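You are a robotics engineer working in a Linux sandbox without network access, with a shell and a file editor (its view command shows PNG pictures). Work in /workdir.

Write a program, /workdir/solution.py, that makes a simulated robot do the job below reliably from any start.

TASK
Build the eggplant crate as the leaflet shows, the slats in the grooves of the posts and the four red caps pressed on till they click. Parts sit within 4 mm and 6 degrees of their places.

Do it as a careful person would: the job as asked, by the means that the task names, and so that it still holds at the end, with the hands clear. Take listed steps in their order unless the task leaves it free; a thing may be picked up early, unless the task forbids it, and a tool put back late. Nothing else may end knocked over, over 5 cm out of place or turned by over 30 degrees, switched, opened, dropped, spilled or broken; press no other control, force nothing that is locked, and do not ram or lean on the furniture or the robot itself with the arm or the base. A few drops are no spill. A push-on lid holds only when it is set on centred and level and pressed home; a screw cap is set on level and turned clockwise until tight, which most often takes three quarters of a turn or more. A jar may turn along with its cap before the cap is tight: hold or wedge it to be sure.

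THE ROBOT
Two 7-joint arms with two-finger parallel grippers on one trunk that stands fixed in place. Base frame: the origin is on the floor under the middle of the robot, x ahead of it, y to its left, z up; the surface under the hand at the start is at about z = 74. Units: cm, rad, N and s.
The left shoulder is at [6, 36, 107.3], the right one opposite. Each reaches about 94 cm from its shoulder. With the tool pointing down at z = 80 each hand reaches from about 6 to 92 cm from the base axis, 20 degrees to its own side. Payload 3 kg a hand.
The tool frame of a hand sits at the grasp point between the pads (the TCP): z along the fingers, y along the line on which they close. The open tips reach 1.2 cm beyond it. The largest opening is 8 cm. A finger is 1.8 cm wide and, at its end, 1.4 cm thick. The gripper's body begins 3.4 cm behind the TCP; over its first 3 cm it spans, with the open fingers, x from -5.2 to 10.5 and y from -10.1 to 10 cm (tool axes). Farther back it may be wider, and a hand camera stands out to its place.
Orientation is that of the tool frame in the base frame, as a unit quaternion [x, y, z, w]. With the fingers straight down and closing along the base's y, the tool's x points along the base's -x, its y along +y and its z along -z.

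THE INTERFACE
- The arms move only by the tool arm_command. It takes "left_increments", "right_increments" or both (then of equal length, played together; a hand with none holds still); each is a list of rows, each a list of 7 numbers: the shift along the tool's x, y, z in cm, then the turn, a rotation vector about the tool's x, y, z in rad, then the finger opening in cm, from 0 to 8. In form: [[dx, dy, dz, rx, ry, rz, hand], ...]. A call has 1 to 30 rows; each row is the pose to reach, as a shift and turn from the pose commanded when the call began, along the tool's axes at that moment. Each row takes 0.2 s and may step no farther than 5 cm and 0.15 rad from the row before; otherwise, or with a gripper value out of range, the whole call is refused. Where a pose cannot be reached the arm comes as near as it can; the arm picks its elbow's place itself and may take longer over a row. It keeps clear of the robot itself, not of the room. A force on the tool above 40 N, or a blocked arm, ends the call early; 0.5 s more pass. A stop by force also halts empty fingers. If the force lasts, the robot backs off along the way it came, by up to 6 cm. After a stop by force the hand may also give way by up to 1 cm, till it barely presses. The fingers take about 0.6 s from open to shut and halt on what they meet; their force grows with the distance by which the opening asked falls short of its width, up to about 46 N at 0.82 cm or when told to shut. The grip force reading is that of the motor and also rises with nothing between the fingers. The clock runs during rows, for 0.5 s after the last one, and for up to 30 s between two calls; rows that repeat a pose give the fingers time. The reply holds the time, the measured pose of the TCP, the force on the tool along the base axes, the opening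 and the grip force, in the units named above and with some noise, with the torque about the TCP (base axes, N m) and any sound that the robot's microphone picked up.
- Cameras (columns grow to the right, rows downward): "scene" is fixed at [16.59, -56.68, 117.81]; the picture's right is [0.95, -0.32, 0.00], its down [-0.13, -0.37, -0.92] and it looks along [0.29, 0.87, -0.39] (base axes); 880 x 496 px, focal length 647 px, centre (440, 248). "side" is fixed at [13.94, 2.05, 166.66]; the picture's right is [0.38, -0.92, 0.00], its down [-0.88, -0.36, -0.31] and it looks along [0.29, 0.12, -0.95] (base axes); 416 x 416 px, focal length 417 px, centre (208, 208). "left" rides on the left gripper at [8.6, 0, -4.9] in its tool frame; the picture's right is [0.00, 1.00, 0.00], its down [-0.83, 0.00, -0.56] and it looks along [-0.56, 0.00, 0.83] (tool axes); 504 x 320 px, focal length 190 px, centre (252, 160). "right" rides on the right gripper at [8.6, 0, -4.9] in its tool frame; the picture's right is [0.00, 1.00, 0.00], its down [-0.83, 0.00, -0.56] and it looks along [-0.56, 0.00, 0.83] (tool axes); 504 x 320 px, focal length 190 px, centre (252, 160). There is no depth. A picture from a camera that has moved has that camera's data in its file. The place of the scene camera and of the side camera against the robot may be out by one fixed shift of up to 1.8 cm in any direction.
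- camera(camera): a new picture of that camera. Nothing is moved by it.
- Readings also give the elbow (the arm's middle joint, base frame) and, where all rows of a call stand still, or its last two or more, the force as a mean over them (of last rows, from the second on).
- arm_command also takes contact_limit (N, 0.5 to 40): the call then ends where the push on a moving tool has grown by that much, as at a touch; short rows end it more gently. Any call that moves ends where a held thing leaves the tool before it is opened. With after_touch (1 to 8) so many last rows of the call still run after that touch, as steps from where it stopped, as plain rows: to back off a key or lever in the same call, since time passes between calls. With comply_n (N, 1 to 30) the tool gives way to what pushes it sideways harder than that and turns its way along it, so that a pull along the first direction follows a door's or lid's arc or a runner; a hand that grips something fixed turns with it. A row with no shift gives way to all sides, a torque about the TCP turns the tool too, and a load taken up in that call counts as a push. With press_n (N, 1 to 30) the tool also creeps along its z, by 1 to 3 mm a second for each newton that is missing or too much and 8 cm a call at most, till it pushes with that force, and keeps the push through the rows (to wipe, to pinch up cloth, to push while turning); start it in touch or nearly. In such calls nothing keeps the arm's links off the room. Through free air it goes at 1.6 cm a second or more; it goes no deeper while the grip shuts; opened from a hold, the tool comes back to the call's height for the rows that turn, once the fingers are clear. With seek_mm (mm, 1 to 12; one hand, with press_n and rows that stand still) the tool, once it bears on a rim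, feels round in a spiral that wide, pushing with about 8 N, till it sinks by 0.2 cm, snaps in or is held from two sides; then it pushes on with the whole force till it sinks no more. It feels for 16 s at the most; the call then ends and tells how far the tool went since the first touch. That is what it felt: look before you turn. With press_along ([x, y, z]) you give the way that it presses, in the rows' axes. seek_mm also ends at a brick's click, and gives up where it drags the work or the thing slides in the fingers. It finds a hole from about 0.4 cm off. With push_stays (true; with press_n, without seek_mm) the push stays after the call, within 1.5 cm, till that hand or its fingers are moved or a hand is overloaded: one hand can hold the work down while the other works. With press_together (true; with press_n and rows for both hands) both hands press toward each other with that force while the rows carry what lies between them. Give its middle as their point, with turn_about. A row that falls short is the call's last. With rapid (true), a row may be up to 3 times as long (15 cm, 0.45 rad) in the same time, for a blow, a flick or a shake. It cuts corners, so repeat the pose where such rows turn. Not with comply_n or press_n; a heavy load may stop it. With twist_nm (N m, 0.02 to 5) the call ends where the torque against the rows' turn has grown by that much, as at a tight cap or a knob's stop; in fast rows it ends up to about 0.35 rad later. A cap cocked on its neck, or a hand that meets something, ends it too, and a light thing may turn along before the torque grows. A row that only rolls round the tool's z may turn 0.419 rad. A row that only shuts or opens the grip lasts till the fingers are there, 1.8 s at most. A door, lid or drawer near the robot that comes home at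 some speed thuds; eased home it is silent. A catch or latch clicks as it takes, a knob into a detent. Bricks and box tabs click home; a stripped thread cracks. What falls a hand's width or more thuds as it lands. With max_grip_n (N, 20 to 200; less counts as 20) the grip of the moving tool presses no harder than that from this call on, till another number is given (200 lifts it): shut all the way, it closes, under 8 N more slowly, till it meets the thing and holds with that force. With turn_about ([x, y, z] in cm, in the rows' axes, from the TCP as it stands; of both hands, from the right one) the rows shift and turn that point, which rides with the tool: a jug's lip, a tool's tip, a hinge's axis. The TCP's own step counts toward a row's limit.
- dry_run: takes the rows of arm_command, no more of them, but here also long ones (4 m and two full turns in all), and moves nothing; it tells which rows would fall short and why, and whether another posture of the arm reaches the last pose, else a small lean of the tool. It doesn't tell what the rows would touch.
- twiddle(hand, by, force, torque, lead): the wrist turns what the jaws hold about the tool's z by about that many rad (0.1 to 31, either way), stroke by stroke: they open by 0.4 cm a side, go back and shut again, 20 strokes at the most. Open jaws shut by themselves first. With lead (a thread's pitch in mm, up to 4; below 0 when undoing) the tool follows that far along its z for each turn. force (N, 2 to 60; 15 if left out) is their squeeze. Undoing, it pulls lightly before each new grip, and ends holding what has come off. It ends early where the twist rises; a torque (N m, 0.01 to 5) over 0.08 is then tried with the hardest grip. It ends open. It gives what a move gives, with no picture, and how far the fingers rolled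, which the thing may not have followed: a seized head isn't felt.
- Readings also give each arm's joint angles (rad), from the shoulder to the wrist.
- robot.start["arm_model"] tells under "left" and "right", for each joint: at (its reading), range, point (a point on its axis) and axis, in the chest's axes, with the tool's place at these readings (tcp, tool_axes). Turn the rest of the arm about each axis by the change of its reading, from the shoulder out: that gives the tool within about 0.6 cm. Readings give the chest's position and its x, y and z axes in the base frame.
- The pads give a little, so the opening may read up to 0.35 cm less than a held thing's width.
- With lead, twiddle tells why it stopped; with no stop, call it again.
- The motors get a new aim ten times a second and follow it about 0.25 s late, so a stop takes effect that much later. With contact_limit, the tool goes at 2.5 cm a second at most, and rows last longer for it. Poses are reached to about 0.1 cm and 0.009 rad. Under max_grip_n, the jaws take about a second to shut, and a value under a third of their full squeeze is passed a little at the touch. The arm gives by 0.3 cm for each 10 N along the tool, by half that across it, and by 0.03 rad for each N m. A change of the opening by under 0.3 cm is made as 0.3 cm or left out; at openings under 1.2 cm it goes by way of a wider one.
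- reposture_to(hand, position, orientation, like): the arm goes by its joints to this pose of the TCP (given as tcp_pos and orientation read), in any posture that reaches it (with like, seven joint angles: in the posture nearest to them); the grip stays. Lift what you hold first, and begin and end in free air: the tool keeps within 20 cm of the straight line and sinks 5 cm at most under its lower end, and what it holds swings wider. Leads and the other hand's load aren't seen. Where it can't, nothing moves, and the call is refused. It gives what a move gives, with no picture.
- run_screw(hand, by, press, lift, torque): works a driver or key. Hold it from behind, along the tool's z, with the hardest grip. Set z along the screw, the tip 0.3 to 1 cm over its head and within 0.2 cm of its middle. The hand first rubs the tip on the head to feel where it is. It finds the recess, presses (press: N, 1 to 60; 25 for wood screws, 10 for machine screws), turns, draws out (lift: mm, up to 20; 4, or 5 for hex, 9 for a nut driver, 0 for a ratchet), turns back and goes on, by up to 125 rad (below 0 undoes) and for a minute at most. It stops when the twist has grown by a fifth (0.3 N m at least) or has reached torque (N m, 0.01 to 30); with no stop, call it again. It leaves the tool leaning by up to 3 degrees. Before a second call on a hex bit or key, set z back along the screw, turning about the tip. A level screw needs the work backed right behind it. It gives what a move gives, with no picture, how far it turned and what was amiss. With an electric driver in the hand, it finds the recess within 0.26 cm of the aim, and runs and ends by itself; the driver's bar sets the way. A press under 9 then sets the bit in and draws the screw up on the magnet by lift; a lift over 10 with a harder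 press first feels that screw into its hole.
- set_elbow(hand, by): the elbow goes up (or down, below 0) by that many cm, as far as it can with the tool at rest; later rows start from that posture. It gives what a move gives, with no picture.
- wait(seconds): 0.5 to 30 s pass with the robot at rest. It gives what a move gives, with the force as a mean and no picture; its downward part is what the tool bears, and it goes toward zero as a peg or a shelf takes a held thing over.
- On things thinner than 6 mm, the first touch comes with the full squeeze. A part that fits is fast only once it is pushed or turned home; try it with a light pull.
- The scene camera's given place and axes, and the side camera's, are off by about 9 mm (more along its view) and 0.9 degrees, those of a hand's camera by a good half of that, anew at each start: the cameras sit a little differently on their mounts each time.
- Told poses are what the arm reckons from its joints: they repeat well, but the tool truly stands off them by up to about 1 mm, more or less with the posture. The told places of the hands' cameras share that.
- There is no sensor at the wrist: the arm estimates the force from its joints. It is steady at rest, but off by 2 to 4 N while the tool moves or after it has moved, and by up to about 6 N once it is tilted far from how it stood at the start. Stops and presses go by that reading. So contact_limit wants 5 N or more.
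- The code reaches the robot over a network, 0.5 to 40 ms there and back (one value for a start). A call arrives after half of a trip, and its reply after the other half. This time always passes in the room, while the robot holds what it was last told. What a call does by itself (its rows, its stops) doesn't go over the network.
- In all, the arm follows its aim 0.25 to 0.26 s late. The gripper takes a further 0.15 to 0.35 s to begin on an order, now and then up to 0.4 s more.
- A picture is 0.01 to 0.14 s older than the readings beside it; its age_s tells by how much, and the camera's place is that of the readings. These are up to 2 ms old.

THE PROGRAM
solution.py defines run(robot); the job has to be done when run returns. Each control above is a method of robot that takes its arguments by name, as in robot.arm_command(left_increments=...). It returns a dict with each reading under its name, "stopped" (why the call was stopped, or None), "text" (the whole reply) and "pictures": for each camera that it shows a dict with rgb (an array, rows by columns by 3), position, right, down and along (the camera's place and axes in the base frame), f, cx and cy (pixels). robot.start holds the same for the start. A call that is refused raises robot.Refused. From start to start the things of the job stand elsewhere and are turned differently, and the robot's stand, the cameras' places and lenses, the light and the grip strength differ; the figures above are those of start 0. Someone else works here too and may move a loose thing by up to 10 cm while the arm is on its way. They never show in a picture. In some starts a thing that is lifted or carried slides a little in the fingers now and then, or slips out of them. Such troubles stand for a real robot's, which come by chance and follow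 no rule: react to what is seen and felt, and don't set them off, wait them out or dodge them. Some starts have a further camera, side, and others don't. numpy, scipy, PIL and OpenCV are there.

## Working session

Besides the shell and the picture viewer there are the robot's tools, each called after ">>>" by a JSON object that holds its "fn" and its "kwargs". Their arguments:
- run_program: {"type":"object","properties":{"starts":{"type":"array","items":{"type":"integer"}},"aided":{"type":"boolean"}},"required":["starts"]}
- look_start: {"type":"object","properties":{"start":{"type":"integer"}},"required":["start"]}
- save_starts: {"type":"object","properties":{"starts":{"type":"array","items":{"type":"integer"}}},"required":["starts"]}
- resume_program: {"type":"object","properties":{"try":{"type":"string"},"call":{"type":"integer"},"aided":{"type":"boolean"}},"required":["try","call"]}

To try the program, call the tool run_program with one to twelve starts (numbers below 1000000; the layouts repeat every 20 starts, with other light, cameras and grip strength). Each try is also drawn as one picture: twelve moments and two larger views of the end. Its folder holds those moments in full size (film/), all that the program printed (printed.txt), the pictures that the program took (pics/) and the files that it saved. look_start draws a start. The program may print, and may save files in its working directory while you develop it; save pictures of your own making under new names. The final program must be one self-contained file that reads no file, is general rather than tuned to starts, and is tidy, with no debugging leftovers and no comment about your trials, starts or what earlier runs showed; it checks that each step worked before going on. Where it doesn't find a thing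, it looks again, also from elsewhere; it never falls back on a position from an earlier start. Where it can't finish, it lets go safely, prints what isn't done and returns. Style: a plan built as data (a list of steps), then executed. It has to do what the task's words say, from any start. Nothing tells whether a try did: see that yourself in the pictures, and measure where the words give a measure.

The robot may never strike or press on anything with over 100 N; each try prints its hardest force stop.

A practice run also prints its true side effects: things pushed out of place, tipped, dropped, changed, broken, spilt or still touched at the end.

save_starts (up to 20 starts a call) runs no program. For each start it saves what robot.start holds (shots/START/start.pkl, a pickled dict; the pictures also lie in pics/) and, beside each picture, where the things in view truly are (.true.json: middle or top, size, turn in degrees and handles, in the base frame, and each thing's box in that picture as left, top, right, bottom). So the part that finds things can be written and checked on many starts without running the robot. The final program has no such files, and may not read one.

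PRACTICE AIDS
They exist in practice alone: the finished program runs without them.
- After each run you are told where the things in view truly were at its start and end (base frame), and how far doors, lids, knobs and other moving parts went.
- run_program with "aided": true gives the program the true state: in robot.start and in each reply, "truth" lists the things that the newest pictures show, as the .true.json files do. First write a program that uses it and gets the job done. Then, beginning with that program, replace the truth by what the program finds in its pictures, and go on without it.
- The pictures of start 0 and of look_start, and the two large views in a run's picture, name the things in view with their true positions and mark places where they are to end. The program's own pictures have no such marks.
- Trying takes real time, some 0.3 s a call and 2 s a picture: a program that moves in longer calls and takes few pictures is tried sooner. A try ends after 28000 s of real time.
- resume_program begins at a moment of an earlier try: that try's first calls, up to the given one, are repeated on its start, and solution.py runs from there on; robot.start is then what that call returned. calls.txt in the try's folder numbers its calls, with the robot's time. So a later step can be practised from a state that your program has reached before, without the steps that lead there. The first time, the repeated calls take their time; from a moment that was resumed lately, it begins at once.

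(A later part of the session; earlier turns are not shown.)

```bash
cd /workdir; cat parts/d_arm.py parts/e_plan.py
```

```text
# ------------------------------------------------------------------ room to move

def skin(pieces, spacing):
    """Points all over the surface of convex pieces."""
    points = []
    for piece in pieces:
        for a, b, c in piece[ConvexHull(piece).simplices]:
            n = int(np.linalg.norm([b - a, c - a, c - b], axis=1).max() / spacing * 1.5) + 1
            u, v = np.array([(i, j) for i in range(n + 1) for j in range(n + 1 - i)]).T / n
            points.append(a + np.outer(u, b - a) + np.outer(v, c - a))
    points = np.vstack(points)
    return np.vstack([*pieces, points[np.unique(np.round(points / spacing), axis=0, return_index=True)[1]]])


BODY_SKIN = np.vstack([skin(HAND_BODY[:4], 0.5), skin(HAND_BODY[4:], 1.2)])


@lru_cache(maxsize=None)
def hand_skin(opening):
    return np.vstack([BODY_SKIN, skin(finger_pieces(opening), 0.3)])


class Relief:
    """The heights of the table and of what stands on it, and the wall beside it."""
    CELL, ORIGIN, SIZE = 0.125, np.array([5.0, -55.0]), (880, 1080)

    def __init__(self, things, wall):
        self.wall, self.widened = wall, {}
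        self.heights = np.full(self.SIZE, TABLE, np.float32)
        for thing in things:
            for piece, planes in zip(thing.shape.pieces, thing.shape.faces):
                self.add(apply(thing.pose, piece), planes @ inv(thing.pose))

    def cells(self, points):
        return np.clip(np.round((points[:, :2] - self.ORIGIN) / self.CELL).astype(int), 0, np.subtract(self.SIZE, 1))

    def add(self, corners, planes):
        cells = self.cells(corners)
        low, high = cells.min(0), cells.max(0) + 1
        inside = np.zeros(high - low, np.uint8)
        cv2.fillConvexPoly(inside, cv2.convexHull((cells - low)[:, ::-1].astype(np.int32)), 1)
        x, y = (self.ORIGIN[k] + self.CELL * np.arange(low[k], high[k]) for k in (0, 1))
        top = np.full(inside.shape, corners[:, 2].max())
        for a, b, c, d in planes[planes[:, 2] > 0.45]:
            top = np.minimum(top, -(d + a * x[:, None] + b * y) / c)
        patch = self.heights[low[0]:high[0], low[1]:high[1]]
        np.maximum(patch, top * inside, out=patch, casting='unsafe')

    def rise(self, points, margin):
        """How far the points must rise to be over everything within the margin beside them; below 0 if they are."""
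        if margin not in self.widened:
            size = 2 * int(round(margin / self.CELL)) + 1
            self.widened[margin] = cv2.dilate(self.heights, cv2.getStructuringElement(cv2.MORPH_ELLIPSE, (size, size)))
        return (self.widened[margin][tuple(self.cells(points).T)] - points[:, 2]).max()

    def wall_gap(self, points):
        return (self.wall[2] - points[:, :2] @ self.wall[:2]).min()


# ------------------------------------------------------------------ the arms

class Trouble(Exception):
    """A step did not go as planned."""


def tool_pose(x, y, z, yaw=0.0, pitch=0.0, roll=0.0):
    """Fingers down; at yaw 0 they close along y, with the camera toward the robot. Pitch raises the camera's side."""
    return frame(Rotation.from_euler('ZYX', (yaw, pitch, roll), degrees=True).as_matrix() @ DOWN, (x, y, z))


def raised(T, by):
    return shift(z=by) @ T


def coordinates(T):
    """A tool's position, its turn about the upright, and its lean as a level rotation vector."""
    axis = np.cross(-UP, T[:3, 2])
    lean = unit(axis) * np.arctan2(np.linalg.norm(axis), -T[2, 2])
    return np.r_[T[:3, 3], yaw_of(Rotation.from_rotvec(-lean).as_matrix() @ T[:3, :3] @ DOWN), np.degrees(lean[:2])]


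def pose_at(c):
    return frame(Rotation.from_rotvec((*c[4:], 0), degrees=True).as_matrix(), c[:3]) @ tool_pose(0, 0, 0, c[3])


def spaced(stops, step):
    """Coordinates on straight lines through the stops, no more than step and 8 degrees apart."""
    moves = np.diff(stops, axis=0)
    rows = np.maximum(np.linalg.norm(moves[:, :3], axis=1) / step, (abs(moves[:, 3]) + np.linalg.norm(moves[:, 4:], axis=1)) / 8)
    rows = np.r_[0, np.cumsum(rows + 1e-6)]
    marks = np.linspace(0, rows[-1], int(rows[-1]) + 2)
    return np.array([np.interp(marks, rows, column) for column in np.transpose(stops)]).T


def line(start, goal, step=4.0):
    a, b = coordinates(start), coordinates(goal)
    b[3] = a[3] + wrap(b[3] - a[3])
    return [pose_at(c) for c in spaced([a, b], step)[1:]]


def arch(heights):
    """The lowest arch over a row of heights."""
    k = np.arange(len(heights))
    corners = sorted(i for i in ConvexHull(np.c_[[*k, 0, k[-1]], [*heights, 0, 0]]).vertices if i < len(k))
    return np.interp(k, corners, np.take(heights, corners))


class Chain:
    """An arm's joints, to foresee how they will follow the tool."""

    def __init__(self, start, side):
        model, chest = start['arm_model'][side], frame(np.transpose(start['chest axes']), start['chest position'])
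        self.zero, (self.low, self.high) = np.array(model['at']), np.transpose(model['range'])
        self.points, self.axes = apply(chest, model['point']), unit(model['axis'] @ chest[:3, :3].T)
        self.tool = chest @ frame(np.transpose(model['tool_axes']), model['tcp'])

    def stand(self, joints):
        """The tool's pose, the elbow's place, and how the tool shifts (m) and turns with each joint."""
        T, points, axes = np.eye(4), [], []
        for R, point, axis in zip(Rotation.from_rotvec(self.axes * (joints - self.zero)[:, None]).as_matrix(), self.points, self.axes):
            points.append(apply(T, point))
            axes.append(T[:3, :3] @ axis)
            T = T @ frame(R, point - R @ point)
        T = T @ self.tool
        return T, points[3], np.c_[np.cross(axes, T[:3, 3] - points) / 100, axes].T

    def reach(self, joints, goal):
        """The nearest joint angles that bring the tool to the goal."""
        for _ in range(2):
            T, _, slopes = self.stand(joints)
            miss = np.r_[(goal - T)[:3, 3] / 100, untwist(goal @ inv(T))[3:]]
            joints = joints + slopes.T @ np.linalg.solve(slopes @ slopes.T + 1e-5 * np.eye(6), miss)
        return joints

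    def comfort(self, joints, wall):
        """1 or more in an easy posture, 0 near a joint's end, with the wrist straight, or with the elbow near the wall."""
        gap = wall[2] - self.stand(joints)[1][:2] @ wall[:2]
        return min((np.minimum(joints - self.low, self.high - joints).min() - 0.04) / 0.2, (joints[3] - 0.55) / 0.2,
                   (abs(joints[5]) - 0.08) / 0.2, (gap - 12.2) / 3)

    def least_comfort(self, joints, poses, wall):
        """The least comfort on the way through the poses, not counting the way out of an awkward start."""
        start, least = self.comfort(joints, wall), 1.0
        for T in poses:
            joints = self.reach(joints, T)
            now = self.comfort(joints, wall)
            start = max(start, min(now, 1.0))
            least = min(least, now if now < start - 0.1 or T is poses[-1] else 1.0)
            if least < 0:
                break
        return least

    def swings(self, joints):
        """Ways to swing the elbow with the tool at rest, as lists of postures, the shortest first."""
        tool, _, slopes = self.stand(joints)
        ways = {sign: ([joints], sign * np.linalg.svd(slopes)[2][-1]) for sign in SIGNS}
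        yield []
        for count, sign in itertools.product(range(1, 9), SIGNS):
            postures, before = ways[sign]
            way = np.linalg.svd(self.stand(postures[-1])[2])[2][-1]
            way = way * np.sign(way @ before)
            ways[sign] = postures + [self.reach(postures[-1] + 0.3 * way, tool)], way
            if count % 2 == 0 and (np.clip(ways[sign][0], self.low, self.high) == ways[sign][0]).all():
                yield ways[sign][0][1:]


class Arm:
    UPPER_ARM, FOREARM, WRIST_DROP, WRIST_OFFSET = 32.66, 39.28, 20.7, 8.8

    def __init__(self, robot, side):
        self.robot, self.side, self.sign = robot, side, 1 if side == 'left' else -1
        self.chain, self.lens = Chain(robot.start, side), Lens()
        self.load, self.hold, self.other = None, np.eye(4), None
        self.read(robot.start)
        self.aim, self.opening, self.heard = self.pose, min(self.width, 8.0), ''

    def read(self, reply):
        self.reply, self.width = reply, reply[self.side + '_grip_width']
        self.elbow, self.joints = np.array(reply[self.side + '_elbow']), np.array(reply[self.side + '_joint angles'])
        self.pose = frame(Rotation.from_quat(reply[self.side + '_orientation']).as_matrix(), reply[self.side + '_tcp_pos'])
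        self.carry()
        if self.load and ('left the tool' in reply['text'] or self.width < 0.3):
            lost, self.load, self.aim = self.load, None, self.pose
            raise Trouble(f'the {lost.kind} slipped out of the fingers')

    def carry(self):
        if self.load:
            self.load.pose = self.pose @ self.hold

    @property
    def hand(self):
        return Thing('hand', self.pose, hand_shape(round(self.width, 1)))

    def look(self):
        view = View(self.robot.camera(camera=self.side)['pictures'][self.side], self.lens, self.width, self.other.hand)
        self.pose = view.tool
        self.carry()
        return view

    def ease(self, T):
        """A quick guess at how well the arm gets to this pose with its elbow up: 1 with ease, 0 at its limit."""
        z = T[:3, 2]
        hub = T[:3, 3] - self.WRIST_DROP * z - self.chain.points[0]
        forearm = hub * (1, 1, 0)
        for _ in range(3):
            outward = unit(forearm - (forearm @ z) * z)
            wrist = hub - self.WRIST_OFFSET * outward
            reach, way = np.linalg.norm(wrist), unit(wrist)
            dip = np.arccos(np.clip((reach ** 2 + self.FOREARM ** 2 - self.UPPER_ARM ** 2) / (2 * reach * self.FOREARM), -1, 1)) + 0.21
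            forearm = way * np.cos(dip) - unit(UP - way[2] * way) * np.sin(dip)
        low, high = self.chain.low[6], self.chain.high[6]
        roll = self.sign * np.arctan2(-outward @ T[:3, 1], -outward @ T[:3, 0])
        spare = (high - low) / 2 - abs((roll - (low + high) / 2 + np.pi) % (2 * np.pi) - np.pi)
        return min((reach - 22.0) / 4, (70.5 - reach) / 4, (np.arccos(forearm @ z) - 0.2) / 0.3, (spare - 0.2) / 0.5, 1.0)

    def move(self, poses, opening=None, **options):
        """Goes through the poses. False if the arm stopped short."""
        self.opening, self.heard = self.opening if opening is None else opening, ''
        poses = list(poses) + [poses[-1]] * 2
        while poses:
            count = 28 if len(poses) > 30 else 30
            batch, poses = poses[:count], poses[count:]
            rows = [[*map(float, untwist(inv(self.aim) @ T)), float(self.opening)] for T in batch]
            self.read(self.robot.arm_command(**{self.side + '_increments': rows}, **options))
            self.heard += ' '.join(text for text in self.reply['text'].splitlines() if text.startswith('heard'))
            distance, angle = apart(batch[-1], self.pose)
            short = self.reply['stopped'] or 'out of reach' in self.reply['text']
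            self.aim = self.pose if short or (not poses and (distance > 0.3 or angle > 1.0)) else batch[-1]
            if short:
                return False
        return True

    def go(self, goal, step=4.0, **options):
        return self.move(line(self.aim, goal, step), **options)

    def reposture(self, goal, joints):
        position, orientation = goal[:3, 3].tolist(), Rotation.from_matrix(goal[:3, :3]).as_quat().tolist()
        self.read(self.robot.reposture_to(hand=self.side, position=position, orientation=orientation, like=joints.tolist()))
        self.aim = self.pose

    def true_to(self, goal):
        """The pose to ask for so that the tool, lagging as it does now, ends at the goal."""
        return goal @ inv(self.pose) @ self.aim

    def grip(self, opening):
        self.move([self.aim] * 3, opening)

    def outline(self, opening):
        """Points on the hand and on its load, in the tool frame."""
        if self.load:
            return np.vstack([hand_skin(round(self.width, 1)), apply(self.hold, self.load.shape.points)])
        return hand_skin(round(max(opening, self.width), 1))

    def gap_to_other(self, poses, opening):
        """How near this hand comes to the other hand, or to its forearm, at these poses."""
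        other, points = self.other, self.outline(opening)[::7]
        points = np.vstack([apply(T, points) for T in poses])
        hand = cKDTree(apply(other.pose, other.outline(other.width)[::3])).query(points, distance_upper_bound=6)[0]
        forearm = cKDTree(np.linspace(apply(other.pose, (0, 0, -self.WRIST_DROP)), other.elbow, 20)).query(points)[0]
        return min(hand.min(), forearm.min() - 9)

    def paths(self, goal, ways):
        """Coordinates from here to the goal by each of the ways (lists of x, y), turning early or late and either way round."""
        a, b = coordinates(self.aim), coordinates(goal)
        angle = wrap(b[3] - a[3])
        for stops, (begin, end), by in itertools.product(ways, ((0, 1), (0.3, 1), (0, 0.6), (0.45, 0.55)), (angle, angle - 360 * np.sign(angle))):
            if self.chain.low[6] - 1.5 < self.joints[6] + self.sign * np.radians(by) < self.chain.high[6] + 1.5:
                corners = np.array([a[:2], *stops, b[:2]])
                along = np.r_[0, np.cumsum(np.linalg.norm(np.diff(corners, axis=0), axis=1) + 1e-3)]
                marks = np.union1d(along / along[-1], (begin, end))
                places = [np.interp(marks * along[-1], along, column) for column in corners.T] + [a[2] + marks * (b[2] - a[2])]
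                turns = a[3:] + np.outer(ramp(marks, begin, end), np.r_[by, b[4:] - a[4:]])
                yield spaced(np.c_[np.transpose(places), turns], 1.5)

    def route(self, goal, relief, opening, cruise=TABLE, ways=(), onward=0.0):
        """A way to the goal, just over everything, from which the arm can go on downward: (lift, elbow swing, poses) or None."""
        points, step = self.outline(opening), 2.0 if self.load else 3.5
        gap = min(1.0, *(relief.wall_gap(apply(T, points)) - 0.1 for T in (self.aim, goal)))
        best = (0.0, None)
        for path in self.paths(goal, [*ways, [], [(48, 20 * self.sign)]]):
            outlines = [apply(pose_at(c), points) for c in path]
            if min(relief.wall_gap(outline) for outline in outlines) < gap:
                continue
            path[:, 2] = arch([max(cruise, c[2] + max(relief.rise(outline, 1.5) + 1.5, 0)) for c, outline in zip(path, outlines)])
            top, *poses = (pose_at(c) for c in spaced(path, step))
            lift = line(self.aim, top, step) + [top]
            poses += [poses[-1]] + line(poses[-1], goal, step)
            joints = self.joints
            for T in lift:
                joints = self.chain.reach(joints, T)
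            for swing in self.chain.swings(joints):
                comfort = self.chain.least_comfort([joints, *swing][-1], poses + line(goal, raised(goal, -onward)), relief.wall)
                if comfort > best[0]:
                    best = comfort + 0.15, (lift, swing, poses)
                if best[0] > 0.75:
                    break
            if best[0] > 0.4:
                break
        return best[1]

    def follow(self, route, opening=None):
        lift, swing, poses = route
        arrived = self.move(lift if swing else lift + poses, opening)
        if swing and arrived:
            for joints in swing:
                self.reposture(lift[-1], joints)
            arrived = self.move(lift[-1:] + poses)
        if not arrived:
            raise Trouble(f'the {self.side} hand stopped on its way')

    def travel(self, goal, relief, opening=None, **wishes):
        route = self.route(goal, relief, self.opening if opening is None else opening, **wishes)
        if route is None:
            raise Trouble(f'the {self.side} hand has no free way')
        self.follow(route, opening)


# ------------------------------------------------------------------ grips

class Grip:
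    """A way to take a thing. tool: the tool's pose in its frame; nudge: how the shutting fingers turn it first."""

    def __init__(self, tool, nudge, width, opening, cost):
        self.tool, self.approach, self.width, self.opening, self.cost = tool, nudge @ tool, width, opening, cost


def grips_from_above(width, opening, top, bite, along=(0,), across=(0,), yaws=(0, 180), pitches=range(-30, 31, 5), nudges=()):
    """Grips whose tips go as far as bite under the top. A nudge is (axis, degrees, extra opening)."""
    grips = []
    for x, y, yaw, pitch, (axis, angle, extra) in itertools.product(along, across, yaws, pitches, [('x', 0, 0), *nudges]):
        tips = 1.2 * np.cos(np.radians(pitch)) + 0.9 * abs(np.sin(np.radians(pitch)))
        cost = 0.25 * np.hypot(x, y) + 0.04 * abs(pitch - 5) + 4 * extra
        grips.append(Grip(tool_pose(x, y, top - bite + tips, yaw, pitch), turn(axis, angle), width, opening + extra, cost))
    return sorted(grips, key=lambda grip: grip.cost)


QUARTERS = (0, 90, 180, 270)
LEANS = [('x', 5, 0.3), ('x', -5, 0.3)]
SKEWS = [('z', 15, 0.5), ('z', -15, 0.5), ('z', 30, 1.0), ('z', -30, 1.0)]

GRIPS = {
    'post': grips_from_above(2.4, 4.0, POST_HEIGHT, 2.6, yaws=QUARTERS),
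    'long slat': grips_from_above(0.7, 1.9, SLAT_HEIGHT - 0.5, 1.8, (0, -2, 2, -4, 4, -6, 6), nudges=LEANS),
    'short slat': grips_from_above(0.7, 1.9, SLAT_HEIGHT - 0.5, 1.8, (0, -1, 1, -2, 2, -2.5, 2.5, -3, 3), nudges=LEANS),
    'divider': grips_from_above(0.7, 2.4, DIVIDER_HEIGHT, 2.0, (0, -2, 2)),
    'cap': grips_from_above(3.1, 4.6, CAP_HEIGHT, 1.3, yaws=QUARTERS, nudges=SKEWS),
    'long rack': grips_from_above(1.0, 3.0, 2.07, 1.0, (-8.1, 8.1), (0, -3.4, 3.4), (90, 270), range(-20, 21, 10)),
    'short rack': grips_from_above(1.0, 3.0, 2.07, 1.0, (-4.8, 4.8), (-1.7, 1.7, -5.1, 5.1), (90, 270), range(-20, 21, 10)),
}

# The turns about the upright that leave a part looking the same.
ALIKE = {'post': (0,), 'long slat': (0, 180), 'short slat': (0, 180), 'divider': (0, 180), 'cap': QUARTERS}


def tightness(relief, points):
    """0 with room all round the points, more as it gets tight, infinite without room."""
    gap = relief.wall_gap(points)
    for cost, margin in ((0, 0.875), (1, 0.5), (3, 0.25)):
        if gap > margin and relief.rise(points, margin) < -0.2:
            return cost
    return np.inf


def strain(arm, pose, *heights):
    """What speaks against the arm's going to the pose and to these heights over it."""
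    ease = min(arm.ease(raised(pose, height)) for height in (0, *heights))
    return 3 * (1 - ease) if ease > 0.1 else np.inf


# ------------------------------------------------------------------ the plan

class Seat:
    """The place of a part on the crate's floor. entry: how far over it the part first meets the crate."""

    def __init__(self, name, kind, pose, entry, posts=(), may_fall=0.0):
        self.name, self.kind, self.pose, self.entry, self.posts, self.may_fall = name, kind, pose, entry, posts, may_fall

    def release(self, relief, tool, opening):
        """What speaks against letting go with the tool at this pose, and how much higher it must stay for want of room."""
        best = (np.inf, 0.0)
        for height in np.arange(0, self.may_fall + 0.01, 0.4):
            if 2 * height < best[0]:
                best = min(best, (tightness(relief, apply(raised(tool, height), hand_skin(opening))) + 2 * height, height))
        return best


def post_seat(a, b):
    yaw = {(-1, -1): 0, (1, -1): 90, (1, 1): 180, (-1, 1): -90}[a, b]
    return Seat(('post', a, b), 'post', upright(a * CORNER[0], b * CORNER[1], DECK, yaw), TENON)


def slat_seat(length, side, ring):
    long, z = length == 'long', ring * SLAT_HEIGHT
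    pose = upright(0, side * CORNER[1], DECK + z) if long else upright(side * CORNER[0], 0, DECK + z, 90)
    posts = [('post', end, side) if long else ('post', side, end) for end in SIGNS]
    return Seat((length + ' slat', side, ring), length + ' slat', pose, POST_HEIGHT - z, posts, 4.0 if ring == 0 else 0.0)


def cap_seat(a, b):
    return Seat(('cap', a, b), 'cap', shift(a * CORNER[0], b * CORNER[1], DECK + POST_HEIGHT - CAP_DEPTH), CAP_DEPTH, [('post', a, b)])


CORNERS = list(itertools.product(SIGNS, SIGNS))

PLAN = [
    ('survey',),
    *(('fit_part', post_seat(*corner)) for corner in CORNERS),
    *(('fit_part', slat_seat(length, side, ring)) for ring in (0, 1) for length in ('long', 'short') for side in SIGNS),
    ('fit_part', Seat(('divider',), 'divider', upright(0, 0, DECK, 90), POST_HEIGHT)),
    ('restore_racks',),
    *(('fit_part', cap_seat(*corner)) for corner in CORNERS),
    ('clear_hands',),
]
```

```bash
cd /workdir; cat parts/f_job.py
```

```text
# ------------------------------------------------------------------ the job

IN_RACK = (0.2, 0.2, 0.02, 0.02, 0.01, 0.05)
IN_SOCKET = (0.06, 0.06, 0.01, 0.005, 0.005, 0.04)
IN_HAND = (0.5, 0.05, 0.5, 0.005, 0.1, 0.01)
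LYING = (1.0, 1.0, 0.3, 0.15, 0.15, 0.5)
FREE = (0.3, 0.3, 0.3, 0.05, 0.05, 0.05)

PARKED = tool_pose(42, -42, 106, 50, -10)
HIGH_UP = [tool_pose(44, 18, 110, 0, 20), tool_pose(60, 18, 110, 0, 15)]


class Job:
    def __init__(self, robot):
        self.left, self.right = Arm(robot, 'left'), Arm(robot, 'right')
        self.left.other, self.right.other = self.right, self.left
        self.fixtures = {}          # floor, racks and leaflet by kind
        self.parts = []
        self.base = {}              # part -> the floor or rack that it stands in
        self.seated = {}            # seat's name -> part
        self.homes = {}             # rack -> where it stood before the hand slid it
        self.wall = np.array([0, 1.0, 52.0])

    # ---- what is where

    def things(self, without=()):
        return [thing for thing in [*self.fixtures.values(), *self.parts] if thing not in without]

    def relief(self, *without):
        return Relief(self.things((*without, self.left.load, self.right.load)), self.wall)

    def with_contents(self, thing):
        return [thing] + [part for part in self.parts if self.base.get(part) is thing]

    def seat_pose(self, seat):
        """Where the seat is now: slats and caps go by the posts as these truly stand."""
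        pose = self.fixtures['floor'].pose @ seat.pose
        posts = [self.seated[name].pose for name in seat.posts if name in self.seated]
        if len(posts) == 1 and seat.kind == 'cap':
            return posts[0] @ shift(z=POST_HEIGHT - CAP_DEPTH)
        if len(posts) == 2:
            a, b = (apply(inv(pose) @ post, (0, 0, POST_HEIGHT)) for post in posts)
            return pose @ upright(*(a + b)[:2] / 2, 0, np.degrees(np.arctan((b - a)[1] / (b - a)[0])))
        return pose

    def view_of(self, arm, point, distance, yaw, pitch):
        """A picture of the point from about this far and this way round, or None if the hand can't get there."""
        relief, axes = self.relief(), tool_pose(0, 0, 0, yaw, pitch)
        goal = shift(*(point - apply(axes @ MOUNT, (0, 0, distance)))) @ axes
        hand, inward = arm.outline(8), unit(np.array([50, 20 * arm.sign]) - goal[:2, 3])
        for way in range(0, 15, 2):
            pose = shift(*way * inward) @ goal
            pose = raised(pose, max(relief.rise(apply(pose, hand), 2.5) + 2.5, 0))
            route = arm.ease(pose) > 0.2 and relief.wall_gap(apply(pose, hand)) > 2.5 and arm.route(pose, relief, 8)
            if route:
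                arm.follow(route, 8)
                return arm.look()
        return None

    def views_of(self, arm, point, distance, angles):
        return [view for view in [self.view_of(arm, point, distance, yaw, pitch) for yaw, pitch in angles] if view]

    def watch(self):
        """Brings the right hand's camera to where it sees the left hand's load from the side."""
        arm, relief, load = self.right, self.relief(), self.left.load
        options = []
        for yaw, distance in itertools.product(range(0, 111, 10), (22, 25, 28, 31, 35)):
            axes = tool_pose(0, 0, 0, yaw, -35)
            pose = shift(*(load.middle - 1.5 * UP - apply(axes @ MOUNT, (0, 0, distance)))) @ axes
            options.append((distance / (abs(axes[:3, 0] @ self.left.pose[:3, 1]) + 0.3) + 0.05 * abs(yaw - 70), pose))
        for _, pose in sorted(options, key=lambda option: option[0]):
            if arm.ease(pose) > 0.2 and relief.rise(apply(pose, arm.outline(8)), 1.5) < -2 and arm.gap_to_other([pose], 8) > 3:
                route = arm.route(pose, relief, 8)
                if route and arm.gap_to_other(route[2], 8) > 2.5:
                    arm.follow(route, 8)
                    return

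    def withdraw(self):
        if apart(self.right.pose, PARKED)[0] > 2:
            try:
                self.right.travel(PARKED, self.relief(), 8)
            except Trouble:
                self.right.reposture(PARKED, self.parked_joints)

    def survey(self):
        self.right.go(PARKED)
        self.parked_joints = self.right.joints
        views = []
        for pose in HIGH_UP:
            self.left.go(pose, opening=8)
            views.append(self.left.look())
        self.find_fixtures(views)
        floor = self.fixtures['floor']
        views += self.views_of(self.left, floor.pose[:3, 3], 22, ((0, 0), (70, 25), (-90, 0), (-180, 25), (-135, 0), (-45, 30)))
        for kind in RACKS:
            views += self.views_of(self.left, self.fixtures[kind].pose[:3, 3], 24, [(-20, 15)])
        fit(views, [Group([floor], STANDING)], self.things(), (6, 5, 4, 3), self.left.lens, 20)
        fit(views + [view.of_pads() for view in views], [Group([floor], STANDING), Group([PADS], RIGID)], self.things(), (5, 4, 3, 2, 2), self.left.lens)
        for kind in RACKS:
            rack = self.fixtures[kind]
            self.best_of(views, self.with_contents(rack), [rack.pose], STANDING, (4, 4, 3, 2), 12)
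        fit(views, [Group([self.fixtures['leaflet']], (2, 2, 0.05, 0.001, 0.02, 0.1))], self.things(), (8, 6, 4, 3))
        for part in self.parts:
            self.refine(views, part)
        self.wall = Overhead(views).wall(self.fixtures['long rack'].pose[1, 3] + 5)
        self.find_caps(views)
        self.calibrate_right()

    def calibrate_right(self):
        rack = self.fixtures['short rack']
        self.left.travel(tool_pose(42, 34, 104), self.relief())
        views = self.views_of(self.right, rack.pose[:3, 3], 24, ((0, 0), (130, 20), (70, -20)))
        groups = [Group(self.with_contents(self.fixtures[kind]), RIGID) for kind in ('short rack', 'floor')]
        fit(views, groups, self.things(), (6, 5, 4, 3, 2, 2), self.right.lens, 14)
        self.withdraw()

    def find_fixtures(self, views):
        overhead = Overhead(views)
        free = np.ones(overhead.grid.shape[:2], bool)
        for kind, look in LOOKS.items():
            allowed = free
            if kind == 'leaflet':
                way = overhead.grid - self.fixtures['floor'].pose[:2, 3]
                allowed = (way[..., 0] > 5) & (way[..., 0] < 35) & (abs(way[..., 1]) < 25)
            _, pose = overhead.search(look, allowed, 1)[0]
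            self.fixtures[kind] = Thing(kind, pose)
            free = free & (np.linalg.norm(overhead.grid - pose[:2, 3], axis=2) > 10)
            for held, place in RACKS.get(kind, []):
                self.parts.append(Thing(held, pose @ place))
                self.base[self.parts[-1]] = self.fixtures[kind]
        self.wall = overhead.wall(self.fixtures['long rack'].pose[1, 3] + 5)

    def best_of(self, views, things, poses, play, reaches=(3, 2), far=0, pivot=np.eye(4)):
        """Fits things as one body, starting with the first at each of the poses; keeps the fit that the views bear out best."""
        group, tried = Group(things, play, things[0].pose @ pivot), []
        for pose in poses:
            group.move_to(pose @ pivot)
            group.origin = group.pivot
            fit(views, [group], self.things(), reaches, far=far)
            tried.append((support(views, things, self.things(), creases=True)[0], group.pivot))
        share, pose = max(tried, key=lambda result: result[0])
        group.move_to(pose)
        return share

    def refine(self, views, part):
        """Measures a part in its rack; a post may face any of four ways."""
        turns = QUARTERS if part.kind == 'post' else (0,)
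        return self.best_of(views, [part], [part.pose @ turn('z', angle) for angle in turns], IN_RACK)

    def find_caps(self, views):
        leaflet = self.fixtures['leaflet']
        for view in views:
            count, _, stats, centres = cv2.connectedComponentsWithStats((colours(view)['red'] > 0.5).astype(np.uint8))
            for area, centre in zip(stats[1:, cv2.CC_STAT_AREA], centres[1:]):
                spot = view.on_level(centre, TABLE + 1.2)
                size = area * (apply(inv(view.pose), spot)[2] / view.focal) ** 2
                caps = [part for part in self.parts if part.kind == 'cap']
                if not 4 < size < 30 or view.covered(spot[None], [leaflet])[0] or any(np.linalg.norm(cap.middle - spot) < 2.6 for cap in caps):
                    continue
                cap = Thing('cap', np.eye(4))
                if self.best_of(views, [cap], [upright(*spot[:2], TABLE + 0.1, yaw) for yaw in (0, 30, 60)], LYING, (8, 6, 4, 3, 2)) > 0.5:
                    if lean_of(cap.pose) < 9:
                        under = self.relief().rise(np.array([[*cap.pose[:2, 3], 0]]), 0)
                        self.best_of(views, [cap], [upright(*cap.pose[:2, 3], under, yaw_of(cap.pose))], STANDING)
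                    self.parts.append(cap)

    def track(self, views, fixture):
        things = self.with_contents(fixture)
        fit(views, [Group(things, STANDING)], self.things(), (4, 3, 2), far=8)
        if support(views, things, self.things())[0] < 0.5:
            raise Trouble(f'the {fixture.kind} is not where it was')

    # ---- taking and setting parts

    def choose(self, parts, seat):
        """The best way to take one of the parts and bring it to the seat: (cost, part, grip, turn of the part on the seat)."""
        arm, best = self.left, (np.inf, None, None, None)
        for part in parts:
            relief = self.relief(part)
            for grip in GRIPS[part.kind]:
                if grip.cost >= best[0]:
                    break
                take = part.pose @ grip.approach
                cost = grip.cost + tightness(relief, apply(take, hand_skin(grip.opening)))
                if cost >= best[0] or part.shape.holds(apply(raised(grip.tool, -0.4), BODY_SKIN)).any():
                    continue
                cost += strain(arm, take, 7, 14)
                for angle in ALIKE[part.kind]:
                    put = self.seat_pose(seat) @ turn('z', angle) @ grip.tool
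                    total = cost + strain(arm, put, seat.entry + 2) + abs(wrap(coordinates(put)[3] - coordinates(take)[3])) / 180
                    if total < best[0]:
                        total += seat.release(relief, put, grip.width + 1.2)[0]
                    if total < best[0]:
                        best = total, part, grip, turn('z', angle)
        return best

    def grasp(self, thing, grip):
        """Looks at the thing from just over it and shuts the fingers on it. Gives its pose in the tool frame."""
        arm = self.left
        self.withdraw()
        arm.travel(raised(thing.pose @ grip.approach, 5), self.relief(), grip.opening)
        views, before = [arm.look()], thing.pose
        if thing.kind in RACKS:
            self.track(views, thing)
        elif thing in self.base:
            self.track(views, self.base[thing])
            self.refine(views, thing)
        else:
            fit(views, [Group([thing], (1, 1, 0.02, 0.005, 0.005, 0.2))], self.things(), (4, 4, 3, 2), far=12)
        if support(views, [thing], self.things())[0] < 0.5:
            thing.pose = before
            raise Trouble(f'the {thing.kind} is not where it was')
        goal = arm.true_to(thing.pose @ grip.approach)
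        above = raised(goal, 3)
        if not arm.move(line(arm.aim, above, 1.0) + [above] + line(above, goal, 0.5), contact_limit=8):
            raise Trouble(f'the fingers met something beside the {thing.kind}')
        error = untwist(inv(arm.pose) @ thing.pose @ grip.approach)
        arm.grip(0)
        if abs(arm.width - grip.width) > 0.35:
            raise Trouble(f'the fingers missed the {thing.kind}')
        return twist(error * (1, 0, 1, 0, 1, 0)) @ inv(grip.tool)

    def take(self, part, grip):
        arm = self.left
        arm.hold = self.grasp(part, grip)
        arm.load = part
        self.base.pop(part, None)
        arm.go(raised(arm.aim, 2.5), 0.6)

    def let_go(self):
        arm = self.left
        arm.load = None
        arm.grip(round(arm.width, 1) + 1.2)
        arm.go(raised(arm.aim, 6), 1.5)

    def measure_load(self, own, side):
        """Measures how the load sits in the fingers, from the hand's own view and from the side."""
        arm = self.left
        part, pivot = arm.load, inv(arm.hold)
        if self.best_of([own, side], [part], [part.pose], IN_HAND, (3, 2), 0, pivot) < 0.8:
            slides = [own.tool @ turn('y', angle) @ arm.hold for angle in range(-24, 25, 8)]
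            first = part.pose
            self.best_of([side], [part], slides, IN_HAND, (3, 3, 2), 12, pivot)
            self.best_of([own, side], [part], [first, part.pose], IN_HAND, (3, 2), 0, pivot)
        arm.hold = inv(own.tool) @ part.pose

    def set_in(self, seat, twirl):
        """Lowers the load into its seat. False if it stuck on the way."""
        arm, floor = self.left, self.fixtures['floor']

        def put():
            return self.seat_pose(seat) @ twirl @ inv(arm.hold)

        arm.travel(raised(put(), seat.entry + 1.2), self.relief())
        if apart(self.right.pose, PARKED)[0] < 2:
            self.watch()
        own, side = arm.look(), self.right.look()
        self.track([own], floor)
        fit([side], [Group(self.with_contents(floor), RIGID)], self.things(), (3, 2), self.right.lens)
        fit([own, side], [Group([self.seated[name]], IN_SOCKET) for name in seat.posts], self.things(), (2, 2))
        self.measure_load(own, side)
        _, height = seat.release(self.relief(), put(), round(arm.width, 1) + 1.2)
        arm.go(arm.true_to(raised(put(), seat.entry + 0.3)), 0.5)
        goal = arm.true_to(raised(put(), height))
        over, within = raised(goal, seat.entry - height + 0.25), raised(goal, seat.entry - height - 0.6)
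        arm.move(line(arm.aim, over) + line(over, within, 0.15) + line(within, goal, 0.5), contact_limit=7)
        if arm.pose[2, 3] - goal[2, 3] < (0.55 if seat.kind == 'cap' else 0.4):
            return True
        arm.go(raised(over, 1), 0.5)
        return False

    def press_home(self):
        """Presses the held cap down till it clicks."""
        arm = self.left
        heard = arm.heard
        if not heard:
            arm.move([arm.aim] * 10, press_n=30, press_along=list(map(float, -arm.aim[2, :3])))
            heard = arm.heard
        return bool(heard)

    # ---- making room

    def slide(self, thing, goal):
        """Slides a rack over the table, or the divider along its slot. False if the hand has no room for that."""
        arm, options = self.left, []
        here, there = self.relief(*[thing][thing.kind in RACKS:]), self.relief(*self.with_contents(thing))
        for grip in GRIPS[thing.kind]:
            costs = [tightness(relief, apply(pose, hand_skin(grip.opening))) + strain(arm, pose, 10)
                     for pose, relief in ((thing.pose @ grip.tool, here), (goal @ grip.tool, there))]
            options.append((grip.cost + sum(costs), grip))
        cost, grip = min(options, key=lambda option: option[0])
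        if cost == np.inf:
            return False
        step = inv(thing.pose) @ goal
        hold = self.grasp(thing, grip)
        arm.go(arm.true_to(thing.pose @ step @ inv(hold)), 0.4, contact_limit=15)
        Group(self.with_contents(thing), RIGID).move_to(arm.pose @ hold)
        self.let_go()
        views = [arm.look()]
        self.track(views, self.base.get(thing, thing))
        return True

    def shift_divider(self, parts, seat):
        """Slides the divider half out of its slot, for it stands in the hand's way to the short slats."""
        rack, options = self.fixtures['short rack'], []
        for divider in self.with_contents(rack):
            place = inv(rack.pose) @ divider.pose
            if seat.kind == 'short slat' and divider.kind == 'divider' and abs(place[0, 3]) < 2:
                start, relief = divider.pose, self.relief(rack, divider)
                for x in (-4.6, 4.6):
                    divider.pose = rack.pose @ shift(x - place[0, 3]) @ place
                    if relief.rise(apply(divider.pose, divider.shape.points), 0.5) < 0:
                        options.append((self.choose(parts, seat)[0], divider, divider.pose))
                divider.pose = start
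        return any(self.slide(divider, goal) for cost, divider, goal in sorted(options, key=lambda option: option[0]) if cost < np.inf)

    def shift_rack(self, rack):
        """Slides the rack a little, to where the hand has room to take what is in it."""
        arm, (_, *parts) = self.left, self.with_contents(rack)
        relief, foot, options = self.relief(rack, *parts), rack.shape.points + 0.2 * UP, []
        for x, y, yaw in itertools.product(range(-6, 7, 2), range(-7, 8), (0, -10, 10, -20, 20)):
            way = [shift(k * x, k * y) @ rack.pose @ turn('z', k * yaw) for k in (0.5, 1)]
            if all(relief.rise(apply(T, foot), 0.5) < 0 < relief.wall_gap(apply(T, foot)) - 0.5 for T in way):
                options.append((np.hypot(x, y) + 0.12 * abs(yaw), way[-1]))
        options.sort(key=lambda option: option[0])

        def within_reach(part, goal):
            tools = (goal @ inv(rack.pose) @ part.pose @ grip.tool for grip in GRIPS[part.kind] if grip.cost < 0.6)
            return any(tightness(relief, apply(tool, hand_skin(1.9))) == 0 and arm.ease(tool) > 0.1 for tool in tools)

        for enough in (all, any):
            for _, goal in options[1:]:
                if enough(within_reach(part, goal) for part in parts) and self.slide(rack, goal):
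                    self.homes.setdefault(rack, options[0][1])
                    return True
        return False

    # ---- the steps

    def fit_part(self, seat):
        arm, floor = self.left, self.fixtures['floor']
        parts = [part for part in self.parts if part.kind == seat.kind and part not in self.seated.values()]
        cost, part, grip, twirl = self.choose(parts, seat)
        for _ in range(2):
            if cost > 7 and seat.kind.endswith('slat') and (self.shift_divider(parts, seat) or self.shift_rack(self.base[parts[0]])):
                cost, part, grip, twirl = self.choose(parts, seat)
        if part is None:
            raise Trouble(f'no {seat.kind} can be taken')
        self.take(part, grip)
        if not any(self.set_in(seat, twirl) for _ in range(3)):
            raise Trouble(f'the {seat.kind} does not go in')
        if part.kind == 'cap' and not self.press_home():
            raise Trouble('the cap did not click')
        self.let_go()
        part.pose = self.seat_pose(seat) @ twirl
        views = [arm.look(), self.right.look()]
        self.track(views, floor)
        self.best_of(views, [part], [part.pose], FREE, (3, 2))
        self.base[part], self.seated[seat.name] = floor, part
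        self.best_of(views, [part], [self.seat_pose(seat) @ twirl], IN_SOCKET, (3, 2))

    def restore_racks(self):
        for rack, home in self.homes.items():
            distance, angle = apart(rack.pose, home)
            if distance > 2.5 or angle > 15:
                self.slide(rack, home)

    def take_stock(self):
        arm = self.left
        arm.go(raised(arm.aim, max(100 - arm.aim[2, 3], 0)), 1.5)
        self.withdraw()
        views = []
        for pose in HIGH_UP:
            arm.travel(pose, self.relief(), 8)
            views.append(arm.look())
        self.parts = [part for part in self.parts if part.kind != 'cap' or part in self.base]
        self.find_caps(views)
        for part in self.parts:
            if part not in self.base and part.kind != 'cap':
                rack = next(self.fixtures[name] for name, held in RACKS.items() if part.kind in dict(held))
                views += self.views_of(arm, part.middle * (1, 1, 0) + TABLE * UP, 26, ((0, 10), (-90, 10), (-170, 20), (70, 20)))
                places = [rack.pose @ place for _, place in RACKS[rack.kind]]
                places = [place for place in places if all(apart(place, other.pose)[0] > 1.5 for other in self.with_contents(rack)[1:])]
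                turns = QUARTERS if part.kind == 'post' else (0,)
                if self.best_of(views, [part], [place @ turn('z', angle) for place in places for angle in turns], IN_RACK, (4, 3, 2)) < 0.6:
                    raise Trouble(f'the {part.kind} is lost')
                self.base[part] = rack

    def clear_hands(self):
        self.withdraw()
        self.left.travel(tool_pose(42, 25, 106), self.relief(), 8)


def run(robot):
    job = Job(robot)
    for name, *arguments in PLAN:
        for attempt in range(3):
            try:
                getattr(job, name)(*arguments)
                break
            except Trouble:
                if attempt == 2 or job.left.load:
                    raise
                job.take_stock()
```

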